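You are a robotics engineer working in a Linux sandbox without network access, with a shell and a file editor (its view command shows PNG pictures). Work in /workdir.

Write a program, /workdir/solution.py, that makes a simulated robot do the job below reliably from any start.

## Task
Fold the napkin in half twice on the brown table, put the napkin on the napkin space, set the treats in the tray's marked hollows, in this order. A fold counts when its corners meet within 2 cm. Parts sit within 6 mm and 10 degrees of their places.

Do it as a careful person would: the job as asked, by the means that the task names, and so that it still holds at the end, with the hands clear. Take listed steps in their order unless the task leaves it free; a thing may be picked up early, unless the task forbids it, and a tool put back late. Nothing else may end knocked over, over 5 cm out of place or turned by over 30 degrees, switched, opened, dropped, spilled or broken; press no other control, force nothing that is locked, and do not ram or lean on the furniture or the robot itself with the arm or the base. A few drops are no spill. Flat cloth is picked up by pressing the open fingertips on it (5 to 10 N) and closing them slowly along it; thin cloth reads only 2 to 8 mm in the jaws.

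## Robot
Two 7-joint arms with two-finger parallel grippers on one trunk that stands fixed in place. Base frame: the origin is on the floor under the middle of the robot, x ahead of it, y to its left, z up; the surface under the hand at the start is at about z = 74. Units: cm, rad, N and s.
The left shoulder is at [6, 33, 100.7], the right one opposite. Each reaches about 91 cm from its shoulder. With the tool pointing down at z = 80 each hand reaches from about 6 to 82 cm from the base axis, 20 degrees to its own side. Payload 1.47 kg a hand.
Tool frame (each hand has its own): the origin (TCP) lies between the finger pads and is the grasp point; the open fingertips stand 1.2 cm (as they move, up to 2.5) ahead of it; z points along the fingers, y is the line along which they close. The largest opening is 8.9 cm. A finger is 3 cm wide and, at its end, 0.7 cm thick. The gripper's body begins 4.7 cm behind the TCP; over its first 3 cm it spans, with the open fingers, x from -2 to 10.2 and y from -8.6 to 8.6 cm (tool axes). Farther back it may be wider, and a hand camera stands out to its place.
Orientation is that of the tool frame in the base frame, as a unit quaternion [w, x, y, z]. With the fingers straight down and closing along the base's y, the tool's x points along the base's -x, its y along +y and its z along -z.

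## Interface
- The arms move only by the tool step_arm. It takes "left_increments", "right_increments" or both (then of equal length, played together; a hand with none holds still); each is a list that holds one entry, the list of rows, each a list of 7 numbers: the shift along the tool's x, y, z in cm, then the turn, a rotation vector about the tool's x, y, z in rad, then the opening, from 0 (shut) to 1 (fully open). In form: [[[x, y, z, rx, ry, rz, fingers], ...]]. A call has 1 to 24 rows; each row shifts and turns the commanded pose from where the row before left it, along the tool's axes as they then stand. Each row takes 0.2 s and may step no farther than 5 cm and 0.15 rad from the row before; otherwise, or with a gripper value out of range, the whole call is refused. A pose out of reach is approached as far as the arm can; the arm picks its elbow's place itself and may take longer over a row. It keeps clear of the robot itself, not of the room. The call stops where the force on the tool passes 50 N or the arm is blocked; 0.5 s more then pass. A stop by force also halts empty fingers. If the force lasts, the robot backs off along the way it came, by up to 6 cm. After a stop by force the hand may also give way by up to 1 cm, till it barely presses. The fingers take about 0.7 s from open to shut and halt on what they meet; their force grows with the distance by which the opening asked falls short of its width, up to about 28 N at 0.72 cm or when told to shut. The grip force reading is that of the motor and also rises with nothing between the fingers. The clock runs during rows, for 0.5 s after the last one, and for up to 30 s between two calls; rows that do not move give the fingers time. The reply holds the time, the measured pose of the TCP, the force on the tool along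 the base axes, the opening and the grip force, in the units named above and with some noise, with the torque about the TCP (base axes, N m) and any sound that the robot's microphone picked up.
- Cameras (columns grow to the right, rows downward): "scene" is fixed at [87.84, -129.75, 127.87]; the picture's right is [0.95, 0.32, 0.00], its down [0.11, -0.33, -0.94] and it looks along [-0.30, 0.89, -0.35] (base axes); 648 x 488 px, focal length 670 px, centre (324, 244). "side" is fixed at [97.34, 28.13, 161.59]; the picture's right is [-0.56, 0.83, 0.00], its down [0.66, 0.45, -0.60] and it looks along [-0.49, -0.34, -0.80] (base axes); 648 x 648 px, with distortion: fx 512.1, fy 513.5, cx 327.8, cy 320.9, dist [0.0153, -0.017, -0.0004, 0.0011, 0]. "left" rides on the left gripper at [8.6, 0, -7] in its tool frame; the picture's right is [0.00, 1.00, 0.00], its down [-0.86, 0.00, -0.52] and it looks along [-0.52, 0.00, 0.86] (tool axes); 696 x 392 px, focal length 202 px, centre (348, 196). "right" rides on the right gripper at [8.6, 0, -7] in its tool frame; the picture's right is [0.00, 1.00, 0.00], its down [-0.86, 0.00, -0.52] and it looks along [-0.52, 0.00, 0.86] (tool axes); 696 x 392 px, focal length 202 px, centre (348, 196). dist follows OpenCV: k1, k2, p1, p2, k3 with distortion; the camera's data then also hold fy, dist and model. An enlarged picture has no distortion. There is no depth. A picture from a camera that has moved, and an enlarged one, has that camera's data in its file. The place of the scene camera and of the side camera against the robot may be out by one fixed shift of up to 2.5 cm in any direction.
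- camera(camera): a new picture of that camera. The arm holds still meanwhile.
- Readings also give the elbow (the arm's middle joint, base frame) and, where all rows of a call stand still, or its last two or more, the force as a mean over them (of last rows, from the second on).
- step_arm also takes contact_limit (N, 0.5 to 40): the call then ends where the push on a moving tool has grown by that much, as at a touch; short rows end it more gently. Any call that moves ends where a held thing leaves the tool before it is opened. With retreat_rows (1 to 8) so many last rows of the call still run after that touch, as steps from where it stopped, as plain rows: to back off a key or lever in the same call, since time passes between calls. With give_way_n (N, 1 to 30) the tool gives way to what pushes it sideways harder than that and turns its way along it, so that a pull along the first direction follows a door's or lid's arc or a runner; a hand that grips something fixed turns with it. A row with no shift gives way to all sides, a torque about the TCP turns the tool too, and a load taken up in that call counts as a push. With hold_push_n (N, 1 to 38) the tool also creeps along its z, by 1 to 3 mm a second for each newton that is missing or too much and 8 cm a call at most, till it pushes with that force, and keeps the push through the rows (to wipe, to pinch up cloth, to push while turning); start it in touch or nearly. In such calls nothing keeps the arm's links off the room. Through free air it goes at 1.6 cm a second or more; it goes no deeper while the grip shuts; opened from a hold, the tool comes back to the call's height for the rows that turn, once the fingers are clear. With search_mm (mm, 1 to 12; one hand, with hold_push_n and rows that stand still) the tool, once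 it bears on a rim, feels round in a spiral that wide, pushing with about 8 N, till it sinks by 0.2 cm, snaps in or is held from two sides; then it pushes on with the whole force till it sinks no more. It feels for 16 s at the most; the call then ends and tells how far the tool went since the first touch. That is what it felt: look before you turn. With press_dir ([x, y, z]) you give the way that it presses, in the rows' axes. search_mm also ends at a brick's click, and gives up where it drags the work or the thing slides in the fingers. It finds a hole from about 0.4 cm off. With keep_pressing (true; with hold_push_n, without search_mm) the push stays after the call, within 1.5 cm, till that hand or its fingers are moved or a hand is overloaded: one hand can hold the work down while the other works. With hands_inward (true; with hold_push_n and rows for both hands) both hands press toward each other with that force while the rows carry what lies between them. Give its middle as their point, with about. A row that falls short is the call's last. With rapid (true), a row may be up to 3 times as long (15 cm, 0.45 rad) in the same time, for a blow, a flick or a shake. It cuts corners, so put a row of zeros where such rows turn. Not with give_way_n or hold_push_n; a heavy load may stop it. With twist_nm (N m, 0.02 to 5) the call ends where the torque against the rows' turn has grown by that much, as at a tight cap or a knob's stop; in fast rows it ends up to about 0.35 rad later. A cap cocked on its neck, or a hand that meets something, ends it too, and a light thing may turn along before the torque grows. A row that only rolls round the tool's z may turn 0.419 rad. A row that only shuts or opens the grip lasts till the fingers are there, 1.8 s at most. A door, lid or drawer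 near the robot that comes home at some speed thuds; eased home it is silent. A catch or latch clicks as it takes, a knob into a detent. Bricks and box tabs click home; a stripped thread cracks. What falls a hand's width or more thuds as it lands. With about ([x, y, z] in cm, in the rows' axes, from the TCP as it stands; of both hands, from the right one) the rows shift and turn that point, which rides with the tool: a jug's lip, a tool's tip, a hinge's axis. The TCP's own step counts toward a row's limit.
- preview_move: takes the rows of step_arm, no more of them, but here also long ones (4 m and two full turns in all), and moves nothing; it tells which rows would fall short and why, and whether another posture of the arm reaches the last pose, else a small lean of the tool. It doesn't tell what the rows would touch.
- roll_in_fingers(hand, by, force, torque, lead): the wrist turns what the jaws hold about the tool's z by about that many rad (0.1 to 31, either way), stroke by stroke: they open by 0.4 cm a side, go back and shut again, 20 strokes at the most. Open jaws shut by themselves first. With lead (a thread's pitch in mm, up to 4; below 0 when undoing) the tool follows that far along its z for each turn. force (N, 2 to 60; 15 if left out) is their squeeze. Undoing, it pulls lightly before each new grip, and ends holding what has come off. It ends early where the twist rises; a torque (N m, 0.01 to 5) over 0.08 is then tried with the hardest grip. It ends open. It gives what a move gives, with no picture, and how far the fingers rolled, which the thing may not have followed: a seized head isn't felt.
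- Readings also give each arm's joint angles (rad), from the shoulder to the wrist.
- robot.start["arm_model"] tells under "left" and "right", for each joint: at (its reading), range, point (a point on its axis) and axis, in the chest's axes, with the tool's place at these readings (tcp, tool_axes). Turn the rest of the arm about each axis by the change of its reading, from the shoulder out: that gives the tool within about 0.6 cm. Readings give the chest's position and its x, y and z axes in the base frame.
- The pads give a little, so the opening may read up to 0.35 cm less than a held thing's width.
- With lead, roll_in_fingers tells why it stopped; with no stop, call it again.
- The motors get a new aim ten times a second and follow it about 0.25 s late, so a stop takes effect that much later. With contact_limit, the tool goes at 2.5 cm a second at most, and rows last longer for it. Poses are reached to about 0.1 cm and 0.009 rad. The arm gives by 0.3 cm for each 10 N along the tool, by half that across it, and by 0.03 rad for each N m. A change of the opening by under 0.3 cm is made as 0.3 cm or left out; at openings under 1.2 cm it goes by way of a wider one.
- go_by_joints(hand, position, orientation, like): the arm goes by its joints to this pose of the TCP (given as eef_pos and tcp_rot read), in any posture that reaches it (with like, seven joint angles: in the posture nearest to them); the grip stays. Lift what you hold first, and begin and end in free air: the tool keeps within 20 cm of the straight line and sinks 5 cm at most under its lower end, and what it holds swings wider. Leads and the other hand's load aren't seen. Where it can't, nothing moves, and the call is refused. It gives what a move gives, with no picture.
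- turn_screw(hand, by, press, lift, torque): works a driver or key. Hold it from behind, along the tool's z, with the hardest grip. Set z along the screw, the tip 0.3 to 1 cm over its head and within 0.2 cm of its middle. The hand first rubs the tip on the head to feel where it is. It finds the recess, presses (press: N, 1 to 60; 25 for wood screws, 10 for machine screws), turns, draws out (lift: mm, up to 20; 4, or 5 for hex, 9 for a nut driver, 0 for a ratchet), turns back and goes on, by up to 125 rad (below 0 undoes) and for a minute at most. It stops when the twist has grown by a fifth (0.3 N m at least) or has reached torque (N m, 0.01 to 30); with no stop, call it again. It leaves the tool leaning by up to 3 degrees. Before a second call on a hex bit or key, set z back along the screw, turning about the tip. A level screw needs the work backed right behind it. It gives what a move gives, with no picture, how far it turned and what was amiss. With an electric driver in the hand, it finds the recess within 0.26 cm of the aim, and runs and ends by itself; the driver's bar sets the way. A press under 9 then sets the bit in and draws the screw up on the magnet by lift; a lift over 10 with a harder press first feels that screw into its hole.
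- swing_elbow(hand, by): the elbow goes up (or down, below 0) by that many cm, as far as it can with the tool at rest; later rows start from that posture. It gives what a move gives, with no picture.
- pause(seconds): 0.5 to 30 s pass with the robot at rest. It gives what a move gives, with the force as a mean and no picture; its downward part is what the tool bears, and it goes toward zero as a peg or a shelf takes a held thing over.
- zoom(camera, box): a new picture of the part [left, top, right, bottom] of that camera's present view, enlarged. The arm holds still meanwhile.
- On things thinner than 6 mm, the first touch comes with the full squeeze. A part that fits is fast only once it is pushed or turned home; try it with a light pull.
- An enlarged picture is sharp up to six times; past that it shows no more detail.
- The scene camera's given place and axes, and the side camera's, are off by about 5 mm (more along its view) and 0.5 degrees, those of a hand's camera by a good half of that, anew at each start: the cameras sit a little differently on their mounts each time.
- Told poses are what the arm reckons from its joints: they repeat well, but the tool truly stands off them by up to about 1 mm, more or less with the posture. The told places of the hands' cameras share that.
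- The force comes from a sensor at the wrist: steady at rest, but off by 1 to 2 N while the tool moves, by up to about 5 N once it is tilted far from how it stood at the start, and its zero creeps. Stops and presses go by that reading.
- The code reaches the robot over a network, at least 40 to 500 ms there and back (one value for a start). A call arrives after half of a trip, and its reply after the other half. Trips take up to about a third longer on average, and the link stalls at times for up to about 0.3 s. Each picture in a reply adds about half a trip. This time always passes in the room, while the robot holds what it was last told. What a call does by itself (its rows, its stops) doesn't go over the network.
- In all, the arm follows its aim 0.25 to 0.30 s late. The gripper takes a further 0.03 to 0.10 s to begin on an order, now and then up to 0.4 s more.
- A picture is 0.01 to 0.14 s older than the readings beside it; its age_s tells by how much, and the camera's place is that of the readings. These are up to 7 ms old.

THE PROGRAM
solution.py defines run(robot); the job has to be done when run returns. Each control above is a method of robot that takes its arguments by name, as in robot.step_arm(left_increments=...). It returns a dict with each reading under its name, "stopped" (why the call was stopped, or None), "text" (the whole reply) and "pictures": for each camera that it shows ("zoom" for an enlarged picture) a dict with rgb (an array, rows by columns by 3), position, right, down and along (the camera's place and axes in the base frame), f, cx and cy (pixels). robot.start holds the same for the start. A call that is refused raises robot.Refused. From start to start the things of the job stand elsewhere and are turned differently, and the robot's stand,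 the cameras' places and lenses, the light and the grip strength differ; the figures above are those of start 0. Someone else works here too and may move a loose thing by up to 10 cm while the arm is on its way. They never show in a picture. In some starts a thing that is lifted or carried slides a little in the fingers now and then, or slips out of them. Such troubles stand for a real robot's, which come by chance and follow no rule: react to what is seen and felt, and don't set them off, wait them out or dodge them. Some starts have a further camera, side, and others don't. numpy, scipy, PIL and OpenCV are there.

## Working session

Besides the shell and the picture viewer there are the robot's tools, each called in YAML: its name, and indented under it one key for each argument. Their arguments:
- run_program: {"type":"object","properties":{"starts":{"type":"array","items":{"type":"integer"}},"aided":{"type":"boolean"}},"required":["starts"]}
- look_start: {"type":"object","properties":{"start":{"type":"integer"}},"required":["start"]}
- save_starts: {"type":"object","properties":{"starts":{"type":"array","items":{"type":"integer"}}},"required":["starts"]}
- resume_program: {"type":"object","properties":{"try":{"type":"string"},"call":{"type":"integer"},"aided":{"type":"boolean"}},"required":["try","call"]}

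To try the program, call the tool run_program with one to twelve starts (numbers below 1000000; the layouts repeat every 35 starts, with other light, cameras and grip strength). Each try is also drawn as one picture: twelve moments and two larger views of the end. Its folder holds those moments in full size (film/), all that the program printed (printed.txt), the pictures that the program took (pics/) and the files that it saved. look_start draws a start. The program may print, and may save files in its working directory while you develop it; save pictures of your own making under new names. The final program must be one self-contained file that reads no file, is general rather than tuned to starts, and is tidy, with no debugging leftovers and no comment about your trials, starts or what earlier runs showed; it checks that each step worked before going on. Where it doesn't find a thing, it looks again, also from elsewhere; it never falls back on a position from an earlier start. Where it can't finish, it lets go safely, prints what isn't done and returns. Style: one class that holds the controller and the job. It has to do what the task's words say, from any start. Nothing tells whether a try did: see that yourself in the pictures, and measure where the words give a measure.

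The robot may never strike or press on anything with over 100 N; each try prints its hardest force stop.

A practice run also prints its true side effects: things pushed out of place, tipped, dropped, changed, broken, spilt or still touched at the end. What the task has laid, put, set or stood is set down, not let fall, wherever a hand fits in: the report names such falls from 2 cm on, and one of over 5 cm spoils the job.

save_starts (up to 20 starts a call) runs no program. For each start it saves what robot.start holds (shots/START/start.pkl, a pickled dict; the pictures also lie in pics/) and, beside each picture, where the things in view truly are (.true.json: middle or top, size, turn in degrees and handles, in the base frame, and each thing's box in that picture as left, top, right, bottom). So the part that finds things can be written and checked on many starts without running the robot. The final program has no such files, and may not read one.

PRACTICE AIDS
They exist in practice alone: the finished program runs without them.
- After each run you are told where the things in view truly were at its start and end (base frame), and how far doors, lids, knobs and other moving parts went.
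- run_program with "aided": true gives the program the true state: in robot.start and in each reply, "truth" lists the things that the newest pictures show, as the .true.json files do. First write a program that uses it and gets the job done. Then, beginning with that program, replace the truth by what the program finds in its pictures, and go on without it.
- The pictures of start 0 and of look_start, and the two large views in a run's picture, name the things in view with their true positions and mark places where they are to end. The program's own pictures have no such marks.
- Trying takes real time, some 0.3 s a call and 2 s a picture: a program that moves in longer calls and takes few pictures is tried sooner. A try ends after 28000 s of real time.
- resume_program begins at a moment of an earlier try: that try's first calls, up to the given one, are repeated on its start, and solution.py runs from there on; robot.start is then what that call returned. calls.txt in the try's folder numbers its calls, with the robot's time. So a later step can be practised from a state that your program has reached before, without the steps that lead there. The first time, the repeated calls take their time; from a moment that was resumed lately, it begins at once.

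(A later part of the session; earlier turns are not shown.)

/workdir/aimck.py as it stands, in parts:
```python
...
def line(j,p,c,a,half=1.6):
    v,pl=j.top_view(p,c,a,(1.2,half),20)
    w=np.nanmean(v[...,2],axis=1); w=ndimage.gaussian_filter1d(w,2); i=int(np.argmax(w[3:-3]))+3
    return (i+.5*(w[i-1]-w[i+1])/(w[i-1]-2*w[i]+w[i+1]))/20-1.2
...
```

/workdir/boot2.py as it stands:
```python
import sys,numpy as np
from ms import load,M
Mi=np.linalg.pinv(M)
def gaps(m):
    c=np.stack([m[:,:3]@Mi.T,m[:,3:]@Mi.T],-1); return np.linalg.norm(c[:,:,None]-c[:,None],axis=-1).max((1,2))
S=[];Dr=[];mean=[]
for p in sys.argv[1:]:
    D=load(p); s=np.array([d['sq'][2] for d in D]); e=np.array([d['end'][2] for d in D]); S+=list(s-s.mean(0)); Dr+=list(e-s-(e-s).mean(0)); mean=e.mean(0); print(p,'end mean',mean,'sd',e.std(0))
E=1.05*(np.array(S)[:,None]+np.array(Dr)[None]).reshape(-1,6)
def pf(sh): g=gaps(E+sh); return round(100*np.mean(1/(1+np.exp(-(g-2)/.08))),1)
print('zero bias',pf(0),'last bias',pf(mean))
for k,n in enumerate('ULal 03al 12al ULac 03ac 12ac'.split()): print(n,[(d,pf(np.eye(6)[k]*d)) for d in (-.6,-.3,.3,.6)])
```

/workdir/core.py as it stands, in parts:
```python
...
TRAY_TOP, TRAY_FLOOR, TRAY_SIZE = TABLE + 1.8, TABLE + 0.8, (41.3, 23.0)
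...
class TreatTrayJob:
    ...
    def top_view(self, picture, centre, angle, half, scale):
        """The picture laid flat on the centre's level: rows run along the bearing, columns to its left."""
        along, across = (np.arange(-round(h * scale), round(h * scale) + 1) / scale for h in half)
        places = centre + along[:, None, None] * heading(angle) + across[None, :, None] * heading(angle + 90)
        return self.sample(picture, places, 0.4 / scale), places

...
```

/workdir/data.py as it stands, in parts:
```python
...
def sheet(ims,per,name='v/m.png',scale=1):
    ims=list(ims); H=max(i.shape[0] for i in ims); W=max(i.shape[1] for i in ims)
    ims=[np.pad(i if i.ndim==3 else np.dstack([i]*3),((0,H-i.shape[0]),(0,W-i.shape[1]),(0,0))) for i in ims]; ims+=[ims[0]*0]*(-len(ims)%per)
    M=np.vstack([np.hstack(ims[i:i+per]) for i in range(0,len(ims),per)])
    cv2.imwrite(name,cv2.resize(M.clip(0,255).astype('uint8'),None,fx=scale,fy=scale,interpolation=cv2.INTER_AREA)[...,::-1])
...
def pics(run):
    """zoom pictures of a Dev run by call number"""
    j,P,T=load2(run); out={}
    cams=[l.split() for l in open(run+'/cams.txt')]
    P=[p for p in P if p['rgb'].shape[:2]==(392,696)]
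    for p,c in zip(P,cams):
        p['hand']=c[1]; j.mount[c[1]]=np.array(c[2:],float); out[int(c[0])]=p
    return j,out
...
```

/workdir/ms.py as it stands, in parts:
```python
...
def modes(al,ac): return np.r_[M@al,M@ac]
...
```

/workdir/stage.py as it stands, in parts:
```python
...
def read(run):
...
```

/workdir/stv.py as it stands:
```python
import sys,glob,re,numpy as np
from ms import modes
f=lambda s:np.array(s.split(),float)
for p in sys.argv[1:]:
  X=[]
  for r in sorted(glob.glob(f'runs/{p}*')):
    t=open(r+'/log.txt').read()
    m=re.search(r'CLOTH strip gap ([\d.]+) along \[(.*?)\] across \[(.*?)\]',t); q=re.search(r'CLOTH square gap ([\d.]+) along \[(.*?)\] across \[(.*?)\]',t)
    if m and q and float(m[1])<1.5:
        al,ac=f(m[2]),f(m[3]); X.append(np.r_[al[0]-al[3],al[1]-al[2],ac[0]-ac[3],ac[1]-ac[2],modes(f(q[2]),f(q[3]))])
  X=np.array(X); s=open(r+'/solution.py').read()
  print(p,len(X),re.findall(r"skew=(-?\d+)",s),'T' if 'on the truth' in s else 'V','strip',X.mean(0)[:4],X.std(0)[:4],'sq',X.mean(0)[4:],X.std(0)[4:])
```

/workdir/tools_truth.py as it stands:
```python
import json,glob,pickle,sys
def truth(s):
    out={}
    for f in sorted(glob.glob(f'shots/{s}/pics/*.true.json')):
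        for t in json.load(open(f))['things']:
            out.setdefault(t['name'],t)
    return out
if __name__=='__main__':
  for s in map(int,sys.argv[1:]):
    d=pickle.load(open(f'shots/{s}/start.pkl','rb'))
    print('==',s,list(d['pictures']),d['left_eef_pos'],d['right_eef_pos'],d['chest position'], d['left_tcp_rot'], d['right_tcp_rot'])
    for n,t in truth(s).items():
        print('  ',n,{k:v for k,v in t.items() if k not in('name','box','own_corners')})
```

```bash
cd /workdir; python ms.py 076 | cut -c1-200; python stv.py 076; python boot2.py 075 076 | sed 's/np.float64//g'; tail -22 runs/076_start7048/log.txt | cut -c1-200; tail -22 runs/076_start7048/calls.txt | cut -c1-150; cat src/f_survey.py; grep -n "def view_tray" -A28 src/*.py | cut -d- -f3- | head -50
```

```text
modes: along U-L,0-3,1-2 | across U-L,0-3,1-2
7035 0          sq 0.4 [-0.10  0.40  0.00  0.05  0.00 -0.30] top 75.8 | drag [ 0.75  0.00  0.50  0.15  0.10  0.40] top 75.8>76.5 turn -6 0.31 end 1.0
7039 4          sq 0.7 [ 0.15 -0.10  0.00 -0.50 -0.10  0.30] top 75.6 | drag [ 0.40 -0.20  0.40  0.75 -0.10  0.40] top 75.4>76.5 turn -6 0.23 end 1.2
7040 5          sq 1.0 [ 0.00 -0.50 -0.50 -0.15 -0.40 -0.90] top 75.4 | drag [-0.45  0.40  0.50 -0.00  0.30  0.30] top 75.4>76.4 turn -2 0.19 end 0.7
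7042 7          sq 1.1 [ 0.40 -0.90 -0.10 -0.40 -0.50 -0.10] top 75.9 | drag [ 0.10  0.40  0.20 -0.05  0.00 -0.10] top 75.8>76.1 turn -2 0.19 end 1.0
7048 13         sq 1.4 [ 0.35 -0.70 -1.00 -0.45 -0.10 -0.60] top 76.2 | drag [ 0.15 -0.20  0.30  0.20  0.10  0.30] top 75.7>76.4 turn -4 0.23 end 1.4
7049 14         sq 1.2 [-0.00 -0.40 -0.60 -0.95  0.10 -0.40] top 75.8 | drag [-0.15  0.10  0.20  0.10  0.10  0.30] top 75.8>76.3 turn -4 0.20 end 0.9
7051 16         sq 1.2 [-0.15 -0.50 -0.40 -0.90 -0.10 -0.10] top 75.5 | drag [ 0.20 -0.10  0.70  0.10 -0.10  0.50] top 75.6>76.3 turn -6 0.24 end 1.2
7057 22         sq 1.1 [ 0.35 -0.50 -0.40 -0.10  0.00 -0.40] top 76.9 | drag [ 0.55 -0.10  0.20  0.55  0.10  0.20] top 75.9>76.6 turn -6 0.23 end 1.4
7058 23         sq 1.1 [-0.00 -1.10 -0.30 -0.50 -0.10 -0.10] top 76.0 | drag [ 0.40 -0.50  0.30  0.25 -0.20  0.10] top 76.0>76.7 turn -2 0.20 end 1.6
7064 29         sq 1.6 [-0.60 -0.10 -0.50 -1.15  0.30  0.00] top 76.3 | drag [ 0.30  0.20  0.40  0.15  0.10  0.40] top 75.6>77.8 turn -6 0.20 end 0.9
7066 31         sq 1.0 [ 0.15 -0.40 -0.10  0.00  0.10 -0.30] top 75.8 | drag [ 0.20  0.20  0.40 -0.05  0.20  0.10] top 75.6>76.3 turn -6 0.25 end 0.6
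7068 33         sq 0.7 [ 0.30 -0.20 -0.40  0.15 -0.20 -0.10] top 75.5 | drag [ 0.60  0.00  0.80  0.65  0.10  0.60] top 76.3>76.5 turn -12 0.20 end 1.5
076 drag mean [ 0.25  0.02  0.41  0.23  0.06  0.29] sd [ 0.32  0.25  0.18  0.26  0.13  0.18]
sq mean [ 0.07 -0.42 -0.36 -0.41 -0.08 -0.25] sd [ 0.27  0.38  0.28  0.40  0.21  0.30] gap 1.04
slid mean [ 0.06 -0.44 -0.47 -0.39 -0.11 -0.26] sd [ 0.37  0.39  0.30  0.38  0.18  0.31] gap 1.05
tray mean [ 0.31 -0.42 -0.07 -0.16 -0.05  0.03] sd [ 0.46  0.49  0.33  0.49  0.21  0.38] gap 1.18
end mean [ 0.36 -0.44 -0.07 -0.09 -0.04  0.16] sd [ 0.45  0.47  0.33  0.42  0.18  0.42] gap 1.11
076 12 ['-6', '-4'] V strip [ 0.03  0.12 -0.02  0.02] [ 0.22  0.16  0.22  0.10] sq [ 0.07 -0.42 -0.36 -0.41 -0.08 -0.25] [ 0.27  0.38  0.28  0.40  0.21  0.30]
075 end mean [ 0.34 -0.29  0.03  0.36 -0.36  0.23] sd [ 0.32  0.43  0.36  0.66  0.40  0.40]
076 end mean [ 0.36 -0.44 -0.07 -0.09 -0.04  0.16] sd [ 0.45  0.47  0.33  0.42  0.18  0.42]
zero bias 2.8 last bias 4.7
ULal [(-0.6, (7.5)), (-0.3, (4.0)), (0.3, (3.0)), (0.6, (5.2))]
03al [(-0.6, (3.0)), (-0.3, (2.7)), (0.3, (3.3)), (0.6, (4.3))]
12al [(-0.6, (3.8)), (-0.3, (3.0)), (0.3, (3.0)), (0.6, (3.8))]
ULac [(-0.6, (8.2)), (-0.3, (4.2)), (0.3, (3.5)), (0.6, (6.8))]
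03ac [(-0.6, (3.5)), (-0.3, (2.8)), (0.3, (3.6)), (0.6, (5.3))]
12ac [(-0.6, (4.4)), (-0.3, (3.0)), (0.3, (3.5)), (0.6, (5.0))]
54|124 pinch ((left 0.26) (right 0.23))
56|124 OFF p0 gap 0 along [-11.69  12.88  12.79 -11.06] across [7.55 7.66 7.69 7.54] z [0.  0.  0.1 0.9] top 77.30 w 0.26 0.23 turn 0.33
65|146 napkin (16.00 16.00) 0.71 [49.9  10.51 74.  ] 200.51
65|146 stray 0.00
65|146 expected-off [-0.16 -0.29] 0.00
66|146 CLOTH square gap 1.36 along [-8.2 -8.7 -7.7 -7.5] across [7.7 7.9 8.5 7.8] z [74.1 74.  74.  74.7] top 76.20 open 0.24 ctr [-0.7  0.8  0.5] at [49.9  10.51 74.  ] 200.51
68|150 tray 0.97 ([-0.06 -0.03  0.  ] 0.03)
68|150 slide right 0.22 [55.9  10.73 74.  ] [-13.96   5.     0.  ] 69.73
77|171 napkin (16.00 16.00) 0.71 [40.04  9.89 74.  ] 270.24
77|171 stray 0.00
77|171 expected-off [ 0.14 -0.03] 0.00
78|171 CLOTH square gap 1.30 along [-8.4 -9.  -8.1 -7.8] across [7.7 7.9 8.5 7.8] z [74.1 74.  74.  74.5] top 75.70 open 0.24 ctr [-0.8  0.9  0.3] at [40.04  9.89 74.  ] 270.24
82|181 scoop 0.23
87|191 napkin (16.00 16.00) 0.67 [ 40.73 -22.17  75.  ] 266.24
87|191 stray 0.00
87|191 expected-off [-0.16  0.53] -4.00
88|191 CLOTH tray gap 1.41 along [-8.1 -8.6 -8.  -7.3] across [8.1 8.2 8.5 8.1] z [74.9 74.8 74.8 75.3] top 76.40 open 0.23 ctr [-0.9  0.9  0.1] at [ 40.73 -22.17  75.  ] 266.24
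88|191 slide right 0.33 [ 43.   -16.61  75.  ] [-0.93 -0.01  0.  ] 4.00
96|206 napkin (16.00 16.00) 0.67 [ 40.11 -22.4   75.  ] 268.24
96|206 stray 0.00
96|206 expected-off [ 0.07 -0.08] -2.00
97|206 CLOTH tray gap 1.40 along [-8.4 -9.  -8.5 -7.6] across [7.9 8.  8.3 8. ] z [74.9 74.8 74.8 75.3] top 76.40 open 0.23 ctr [-0.9  1.   0.1] at [ 40.11 -22.4   75.  ] 268.24
76 170.8 s go_by_joints
77 170.9 s zoom
78 172.6 s zoom
79 174.6 s go_by_joints
80 175.8 s step_arm
81 177.1 s step_arm
82 181.1 s step_arm
83 185.6 s step_arm
84 188.2 s step_arm
85 189.1 s step_arm
86 190.6 s go_by_joints
87 190.7 s zoom
88 192.0 s zoom
89 194.9 s go_by_joints
90 196.4 s step_arm
91 197.8 s step_arm
92 200.1 s step_arm
93 201.9 s step_arm
94 203.3 s step_arm
95 205.6 s go_by_joints
96 205.7 s zoom
97 207.1 s zoom
    # ---------------------------------------------------------- looking round

    def survey(self):
        """Find the napkin, the tray and the treats, and calibrate both hand cameras on the napkin."""
        self.park('right')
        for x, y in (52, 22), (45, 40), (62, 5), (45, -5):
            left_view = self.look('left', np.array([x, y, TABLE]), 30, 56)
            napkin = self.find_napkin(left_view, OPEN, np.array([x, y, TABLE]), 28, range(135, 225, 2))
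            if napkin:
                break
        else:
            raise Failed('I cannot find the napkin')
        for hand in HANDS:
            if hand == 'right':
                self.park('left')
            for attempt in range(3):
                middle, angle = napkin
                sideways = heading(self.outward(hand, middle) + 90)
                views = []
                for shift, distance, swing in (-7, 42, -90), (0, 30, 0), (7, 42, 90), (-8, 48, 20):
                    self.travel(hand, *self.viewpoint(hand, middle + shift * sideways, distance + 2 * attempt, swing))
                    views.append(self.shoot(hand, middle, 19))
                if self.calibrate(hand, views, middle, angle):
                    break
                view = self.look(hand, middle, 30, 50)
                napkin = self.find_napkin(view, OPEN, middle, 15, range(135, 225, 2)) or napkin
        for x, y in (52, -25), (45, -45), (45, -5), (65, -25):
            right_view = self.look('right', np.array([x, y, TABLE]), 30, 56)
            if self.find_tray(right_view, (x, y), 32):
                break
        else:
            raise Failed('I cannot find the tray')
        self.napkin = *napkin, OPEN
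        self.note_treats(right_view, (x + 10, y))
        self.refresh(WANTED)
        things = np.r_[placed(rectangle(*OPEN), *napkin), self.things()]
        self.bounds = things[:, :2].min(0), things[:, :2].max(0)

    def view_tray(self, along=0., distance=44):
        """Look at the tray afresh, aiming this far along it from its middle; gives the picture."""
        for farther, swing in (0, 0), (10, 40), (14, -40):
            target = placed((along, 0), *self.tray)
            view = self.look('right', target, 0.6 * (distance + farther), distance + farther, swing)
            if self.find_tray(view, self.tray[0], 12 + farther):
                return view
        raise Failed('I cannot find the tray any more')

    def hollow(self, name, z):
        return at(placed(TREATS[name].hollow, *self.tray), z)

    def obstacles(self, but=None):
        return np.concatenate([np.zeros((0, 3))] + [surface(name, *place) for name, place in self.treats.items()
                                                    if name != but])

    def things(self, but=None):
        return np.r_[self.obstacles(but), placed(rectangle(*TRAY_SIZE)[::3], *self.tray)]

src/f_survey.py:39:    def view_tray(self, along=0., distance=44):
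        """Look at the tray afresh, aiming this far along it from its middle; gives the picture."""
        for farther, swing in (0, 0), (10, 40), (14, -40):
            target = placed((along, 0), *self.tray)
            view = self.look('right', target, 0.6 * (distance + farther), distance + farther, swing)
            if self.find_tray(view, self.tray[0], 12 + farther):
                return view
        raise Failed('I cannot find the tray any more')

    def hollow(self, name, z):
        return at(placed(TREATS[name].hollow, *self.tray), z)

    def obstacles(self, but=None):
        return np.concatenate([np.zeros((0, 3))] + [surface(name, *place) for name, place in self.treats.items()
                                                    if name != but])

    def things(self, but=None):
        return np.r_[self.obstacles(but), placed(rectangle(*TRAY_SIZE)[::3], *self.tray)]
```

View /workdir/runs/076_start7048/film.png

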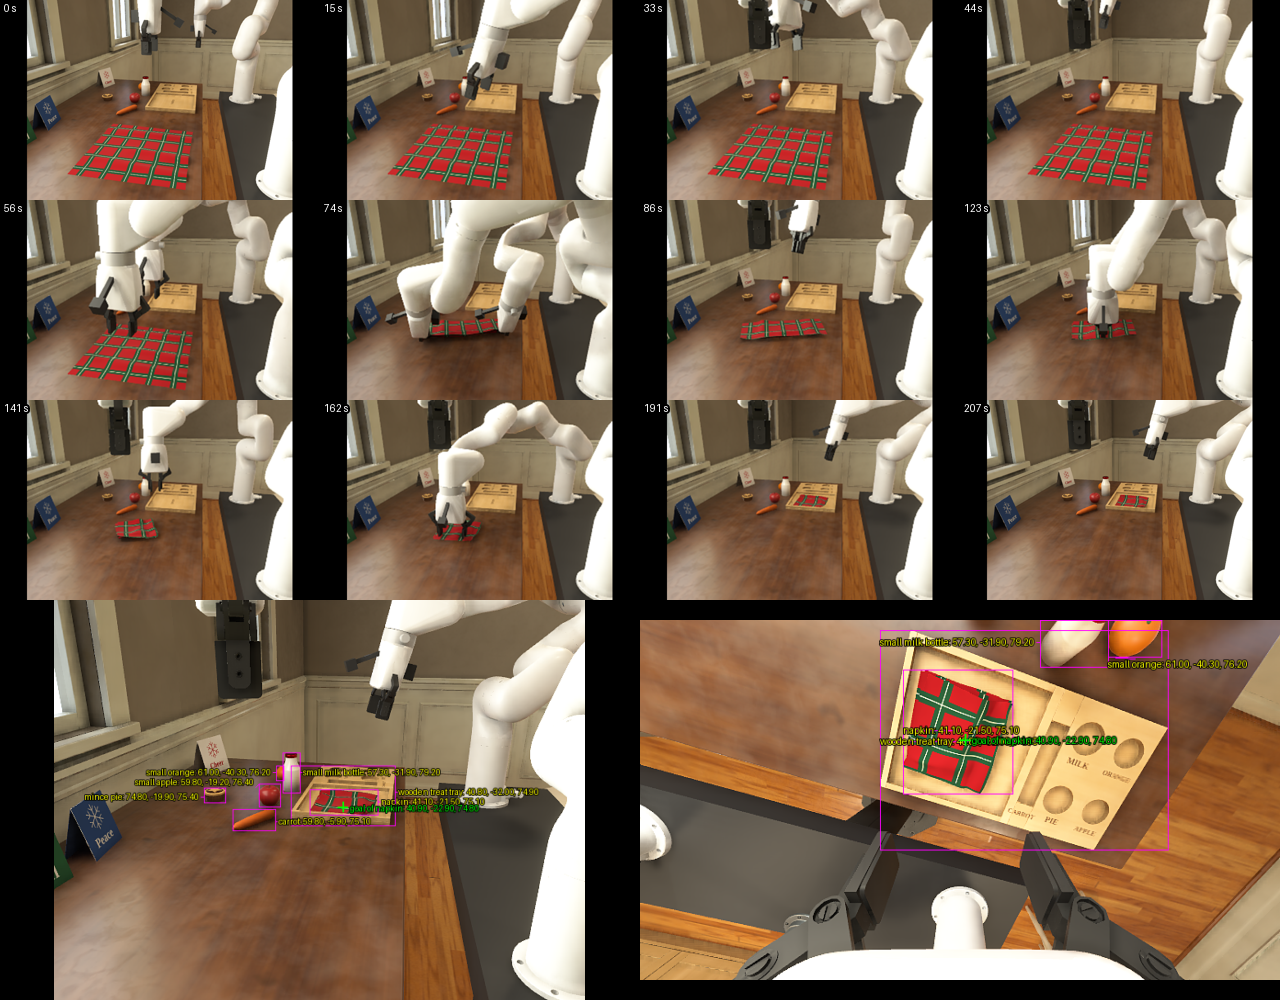

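```bash
cd /workdir && grep -n "def find_tray" -A26 src/e_thing_vision.py; ls runs/076_start7048/pics | tail -16; python - <<'E'
import glob,re,numpy as np
for r in sorted(glob.glob('runs/0[4-7]*')):
    try: t=open(r+'/log.txt').read()
    except: continue
    for n,s,v,a in re.findall(r'(\d+)\|\d+ tray ([\d.]+) \(\[(.*?)\] (\S+)\)',t):
        v=np.array(v.split(),float)
        if float(s)>.5 and np.linalg.norm(v)>.7: print(r,n,s,v,a)
E
cat data.py | head -40
```

```text
43:    def find_tray(self, picture, near, radius):
44-        """Enter the tray's place if the picture shows it; the treats that sit in it go along."""
45-        outline = np.concatenate([TRAY_FRAME] + [HOLLOWS[name] for name in HOLLOWS if name not in self.seated])
46-        angles = self.tray[1] + np.arange(-36, 37, 2.) if self.tray else np.arange(0, 360, 2.)
47-        found = self.candidates(picture, outline, brightness, at(near, TRAY_TOP), radius, angles)
48-        fits = [self.snap(picture, outline, brightness, centre, angle + flip)
49-                for _, centre, angle in found[:3] for flip in ((0,) if self.tray else (0, 180))]
50-        share, *tray = max(fits, key=lambda fit: fit[0], default=(0,))
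51-        self.note('tray', share, self.tray and tray and (tray[0] - self.tray[0], tray[1] - self.tray[1]))
52-        if share > 0.5:
53-            self.tray = tuple(tray)
54-            for name in self.seated:
55-                self.treats[name] = self.hollow(name, TRAY_FLOOR + TREATS[name].level), self.tray[1] + 90
56-        return share > 0.5
57-
58-    def looks_like(self, picture, name, centre, angle):
59-        """Whether the colours within a found outline are those of the treat."""
60-        treat = TREATS[name]
61-        if name == 'pie':
62-            star = [centre + 0.8 * heading(angle + a) for a in range(0, 360, 72)]
63-            filling = [centre + 1.6 * heading(angle + a) for a in range(36, 360, 72)]
64-            light, dark = np.median(self.sample(picture, np.array([star, filling]))[..., 1], axis=1)
65-            return dark < 0.62 * light
66-        if name == FALLEN:
67-            spots = placed([[(x, y) for y in (-1, 0, 1)] for x in (4.85, 0)], centre, angle)
68-            cap, body = redness(self.sample(picture, spots))
69-            return np.median(cap) > 0.3 and np.median(body) < 0.12
085_zoom.json
085_zoom.png
088_zoom.json
088_zoom.png
099_zoom.json
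099_zoom.png
100_zoom.json
100_zoom.png
110_zoom.json
110_zoom.png
112_zoom.json
112_zoom.png
121_zoom.json
121_zoom.png
122_zoom.json
122_zoom.png
runs/048_start1026 92 0.68 [-0.84  0.14  0.  ] 1.03
runs/068_start2750 276 0.77 [ 0.05 -1.27  0.  ] 0.37
import pickle,cv2,numpy as np,importlib,sys
sys.path.insert(0,'/workdir')
import core
def load(run):
    out,T,start=pickle.load(open(run+'/data.pkl','rb'))
    for p in out.values(): p['rgb']=cv2.imdecode(p['rgb'],1)
    class R: pass
    R.start=start
    return core.TreatTrayJob(R),out,T
def sheet(ims,per,name='v/m.png',scale=1):
    ims=list(ims); H=max(i.shape[0] for i in ims); W=max(i.shape[1] for i in ims)
    ims=[np.pad(i if i.ndim==3 else np.dstack([i]*3),((0,H-i.shape[0]),(0,W-i.shape[1]),(0,0))) for i in ims]; ims+=[ims[0]*0]*(-len(ims)%per)
    M=np.vstack([np.hstack(ims[i:i+per]) for i in range(0,len(ims),per)])
    cv2.imwrite(name,cv2.resize(M.clip(0,255).astype('uint8'),None,fx=scale,fy=scale,interpolation=cv2.INTER_AREA)[...,::-1])
import glob,json,re
from tools_truth import truth
def load2(run):
    s=int(run.split('start')[1]); calls={}
    for l in open(run+'/calls.txt'):
        m=re.match(r'\s*(\d+)',l)
        if m: calls[int(m[1])]=l
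    pics=[]
    for f in sorted(glob.glob(run+'/pics/*_zoom.json')):
        d=json.load(open(f)); p={k:(np.array(v) if isinstance(v,list) else v) for k,v in d.items()}
        p['rgb']=cv2.imread(f[:-4]+'png')[...,::-1].copy(); p['n']=int(f.split('/')[-1][:3]); pics.append(p)
    class R: pass
    R.start=pickle.load(open('shots/0/start.pkl','rb'))
    return core.TreatTrayJob(R),pics,truth(s%35) if s%35<20 else None
def each():
    for s,(r,m) in sorted(pickle.load(open('mounts.pkl','rb')).items()):
        j,P,T=load2(r); j.mount=m
        for p,h in zip(P,'left right left left left right right right right right right right right right'.split()): p['hand']=h
        yield s,j,P,T
def pics(run):
    """zoom pictures of a Dev run by call number"""
    j,P,T=load2(run); out={}
    cams=[l.split() for l in open(run+'/cams.txt')]
    P=[p for p in P if p['rgb'].shape[:2]==(392,696)]
    for p,c in zip(P,cams):
        p['hand']=c[1]; j.mount[c[1]]=np.array(c[2:],float); out[int(c[0])]=p
```

```bash
cd /workdir && cat > t20.py <<'E'
from data import *
from core import *
j,P=pics('runs/076_start7048')[:2]
ims=[]
for n in (68,77,87,96):
    p=P[n]; v,pl=j.top_view(p,np.array([40.9,-25,TRAY_TOP]),180,(14,20),12)
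    v=np.nan_to_num(v).copy()
    for y in (-30.7+20.65,-30.7+20.65-1.3): c=int((20-(y+25))*12); cv2.line(v,(c,0),(c,40),(0,0,255),1)
    ims.append(v)
sheet(ims,2)
E
python t20.py
```

```text
(no output)
```

View /workdir/v/m.png

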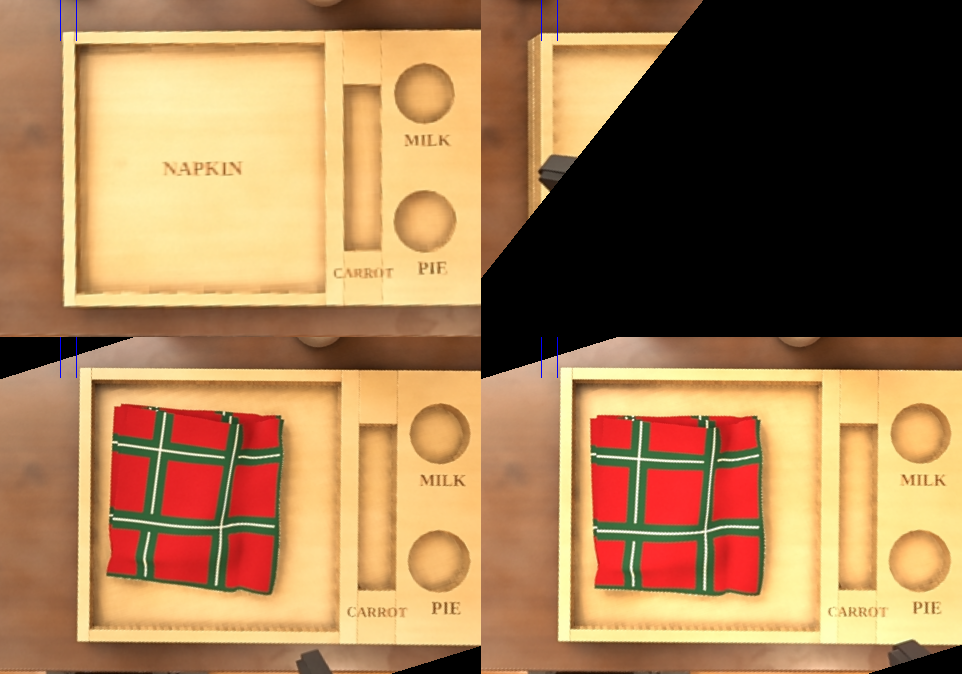

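```bash
cd /workdir
python - <<'E'
import glob,re,numpy as np
np.set_printoptions(precision=2,suppress=True)
for p in '068','075','076':
  X=[]
  for r in sorted(glob.glob(f'runs/{p}*')):
    t=open(r+'/log.txt').read(); X.append(np.r_[np.array(re.findall(r'CLOTH tray .*? ctr \[(.*?)\]',t)[-1].split(),float)[:2],np.array(re.findall(r'expected-off \[(.*?)\]',t)[-1].split(),float),t.count('CLOTH tray')])
  X=np.array(X); print(p,X.mean(0),X.std(0))
E
cat >> boot2.py <<'E'
for k,n in enumerate('ULal 03al 12al ULac 03ac 12ac'.split()): print('from last',n,[(d,float(pf(mean+np.eye(6)[k]*d))) for d in (-.4,-.2,.2,.4)])
print('shear',[(d,float(pf(mean+np.array([0,d,-d,0,0,0])))) for d in (-.2,.2,.4)])
E
python boot2.py 075 076 | tail -7
for r in runs/076*; do grep "OFF p0" $r/log.txt | cut -c18-140; done
```

```text
068 [-0.78  0.79  0.02  0.19  1.92] [0.22 0.35 0.06 0.08 0.28]
075 [-0.7   0.73  0.05  0.19  2.  ] [0.13 0.24 0.08 0.1  0.  ]
076 [-0.88  0.93  0.06  0.12  2.08] [0.16 0.15 0.07 0.11 0.28]
from last ULal [(-0.4, 3.0), (-0.2, 3.3), (0.2, 7.4), (0.4, 12.4)]
from last 03al [(-0.4, 7.6), (-0.2, 5.8), (0.2, 3.9), (0.4, 3.4)]
from last 12al [(-0.4, 6.2), (-0.2, 5.2), (0.2, 4.6), (0.4, 5.0)]
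from last ULac [(-0.4, 6.7), (-0.2, 5.0), (0.2, 5.2), (0.4, 6.9)]
from last 03ac [(-0.4, 5.3), (-0.2, 4.8), (0.2, 4.8), (0.4, 5.3)]
from last 12ac [(-0.4, 4.8), (-0.2, 4.5), (0.2, 5.3), (0.4, 6.3)]
shear [(-0.2, 5.7), (0.2, 4.3), (0.4, 4.3)]
 0 along [-11.23  12.82  12.95 -11.73] across [7.26 7.43 7.49 7.37] z [0.1 0.  0.1 0.1] top 77.20 w 0.29 0.29 turn 1.60
 0 along [-11.14  12.21  12.12 -11.2 ] across [7.8  8.1  8.13 7.61] z [0.  0.  0.1 0.1] top 77.50 w 0.23 0.29 turn 0.25
 0 along [-12.17  12.76  12.88 -11.89] across [6.95 7.03 7.1  7.18] z [0.  0.  0.1 0. ] top 77.50 w 0.24 0.29 turn -1.82
 0 along [-11.72  11.81  11.52 -11.03] across [7.14 8.55 8.63 7.35] z [0.  0.  0.1 0.1] top 77.50 w 0.24 0.24 turn -2.26
 0 along [-11.69  12.88  12.79 -11.06] across [7.55 7.66 7.69 7.54] z [0.  0.  0.1 0.9] top 77.30 w 0.26 0.23 turn 0.33
 0 along [-11.64  11.82  11.72 -11.5 ] across [7.54 8.85 8.88 7.29] z [0.  0.  0.1 0.1] top 77.60 w 0.32 0.20 turn -2.23
 0 along [-11.71  11.91  11.68 -11.75] across [7.48 8.5  8.47 7.38] z [0.  0.  0.1 0.1] top 77.40 w 0.28 0.20 turn -0.25
 0 along [-11.75  12.58  12.76 -11.35] across [7.64 7.93 7.85 7.55] z [0.  0.  0.1 0.1] top 77.40 w 0.23 0.27 turn 0.82
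 0 along [-11.69  12.08  12.12 -10.87] across [7.52 8.33 8.11 7.47] z [0.  0.  0.1 0.3] top 77.50 w 0.29 0.20 turn -0.85
 0 along [-11.92  11.86  11.58 -11.79] across [7.47 8.87 8.96 7.22] z [0.  0.  0.1 0.1] top 77.20 w 0.29 0.23 turn -2.09
 0 along [-11.13  11.77  12.16 -10.88] across [8.37 8.23 7.86 8.16] z [0.  0.  0.4 1. ] top 77.20 w 0.28 0.25 turn 2.06
 0 along [-11.76  13.    13.   -11.63] across [7.87 7.3  7.3  7.93] z [0.  0.  0.1 0. ] top 77.20 w 0.32 0.20 turn -0.19
```

```bash
cd /workdir && cat > aim2.py <<'E'
import sys,glob,re,numpy as np
from ms import modes
R=[]
f=lambda s:np.array(s.split(),float)
for p in sys.argv[1:]:
  Q=[]
  for r in sorted(glob.glob(f'runs/{p}*')):
    t=open(r+'/log.txt').read()
    m=re.search(r'CLOTH strip gap ([\d.]+) along \[(.*?)\] across \[(.*?)\] z \[(.*?)\] top (\S+) .*? at \[(.*?)\] (\S+)',t)
    q=re.search(r'CLOTH square gap ([\d.]+) along \[(.*?)\] across \[(.*?)\]',t)
    if not(m and q) or float(m[1])>1.5: continue
    seg=t[m.end():q.start()]; mk=re.findall(r'mark (\S+) \(\[.*?\] \[(.*?)\]',seg)
    al,ac=f(m[2]),f(m[3]); a=np.radians(float(m[7])); h=np.array([np.cos(a),np.sin(a),0])
    rot=np.degrees((ac[2]-ac[3]+ac[1]-ac[0])/64); dl,dr=(f(v)@h for _,v in mk[-2:]); md=modes(f(q[2]),f(q[3]))
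    tn=re.findall(r'turn (\S+)',seg)
    Q.append([dl-al.mean(),dr-al.mean(),np.degrees((dl-dr)/10.5),rot,float(tn[0]) if tn else 0,float(m[5]),md[0],md[3]])
    if tn: print(r[-4:],np.array(Q[-1]))
  Q=np.array(Q); R+=list(Q-Q.mean(0))
R=np.array(R); print(R.std(0)); print('dl dr cmd rot turn top al ac'); print(np.corrcoef(R.T))
E
python aim2.py 076;  python aim2.py 065 066 067 068 075 076 | tail -10
```

```text
7035 [ 0.09 -0.09  1.01  0.63  1.60 75.30 -0.10  0.05]
7039 [-0.08 -0.12  0.17  0.45  0.25 75.40  0.15 -0.50]
7040 [-0.08  0.19 -1.48 -0.45 -1.82 75.70  0.00 -0.15]
7042 [-0.04  0.02 -0.33  0.09 -2.26 75.20  0.40 -0.40]
7048 [ 0.08 -0.12  1.11  0.63  0.33 75.50  0.35 -0.45]
7049 [-0.17 -0.00 -0.89  0.27 -2.23 76.10 -0.00 -0.95]
7051 [-0.07 -0.03 -0.21  0.18 -0.25 75.30 -0.15 -0.90]
7057 [ 0.15  0.03  0.67  0.72  0.82 75.40  0.35 -0.10]
7058 [ 0.01 -0.07  0.42  0.72 -0.85 75.30 -0.00 -0.50]
7064 [-0.07  0.05 -0.69  0.00 -2.09 75.30 -0.60 -1.15]
7066 [ 0.06 -0.19  1.35  0.00  2.06 75.40  0.15  0.00]
7068 [ 0.11  0.02  0.51 -0.09 -0.19 75.20  0.30  0.15]
[ 0.09  0.10  0.84  0.36  1.43  0.24  0.27  0.40]
dl dr cmd rot turn top al ac
[[ 1.00 -0.28  0.80  0.38  0.71 -0.52  0.46  0.73]
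 [-0.28  1.00 -0.81 -0.54 -0.69  0.20 -0.20 -0.11]
 [ 0.80 -0.81  1.00  0.58  0.87 -0.45  0.41  0.52]
 [ 0.38 -0.54  0.58  1.00  0.41 -0.11  0.20 -0.01]
 [ 0.71 -0.69  0.87  0.41  1.00 -0.32  0.27  0.60]
 [-0.52  0.20 -0.45 -0.11 -0.32  1.00 -0.05 -0.28]
 [ 0.46 -0.20  0.41  0.20  0.27 -0.05  1.00  0.60]
 [ 0.73 -0.11  0.52 -0.01  0.60 -0.28  0.60  1.00]]
[ 0.13  0.09  0.77  0.30  0.59  0.23  0.32  0.46]
dl dr cmd rot turn top al ac
[[ 1.00  0.21  0.76  0.32  0.22 -0.02 -0.17  0.07]
 [ 0.21  1.00 -0.47  0.06 -0.30  0.30 -0.44 -0.23]
 [ 0.76 -0.47  1.00  0.25  0.39 -0.22  0.14  0.21]
 [ 0.32  0.06  0.25  1.00  0.20  0.11 -0.06 -0.18]
 [ 0.22 -0.30  0.39  0.20  1.00 -0.14  0.09  0.22]
 [-0.02  0.30 -0.22  0.11 -0.14  1.00 -0.19 -0.15]
 [-0.17 -0.44  0.14 -0.06  0.09 -0.19  1.00  0.51]
 [ 0.07 -0.23  0.21 -0.18  0.22 -0.15  0.51  1.00]]
```

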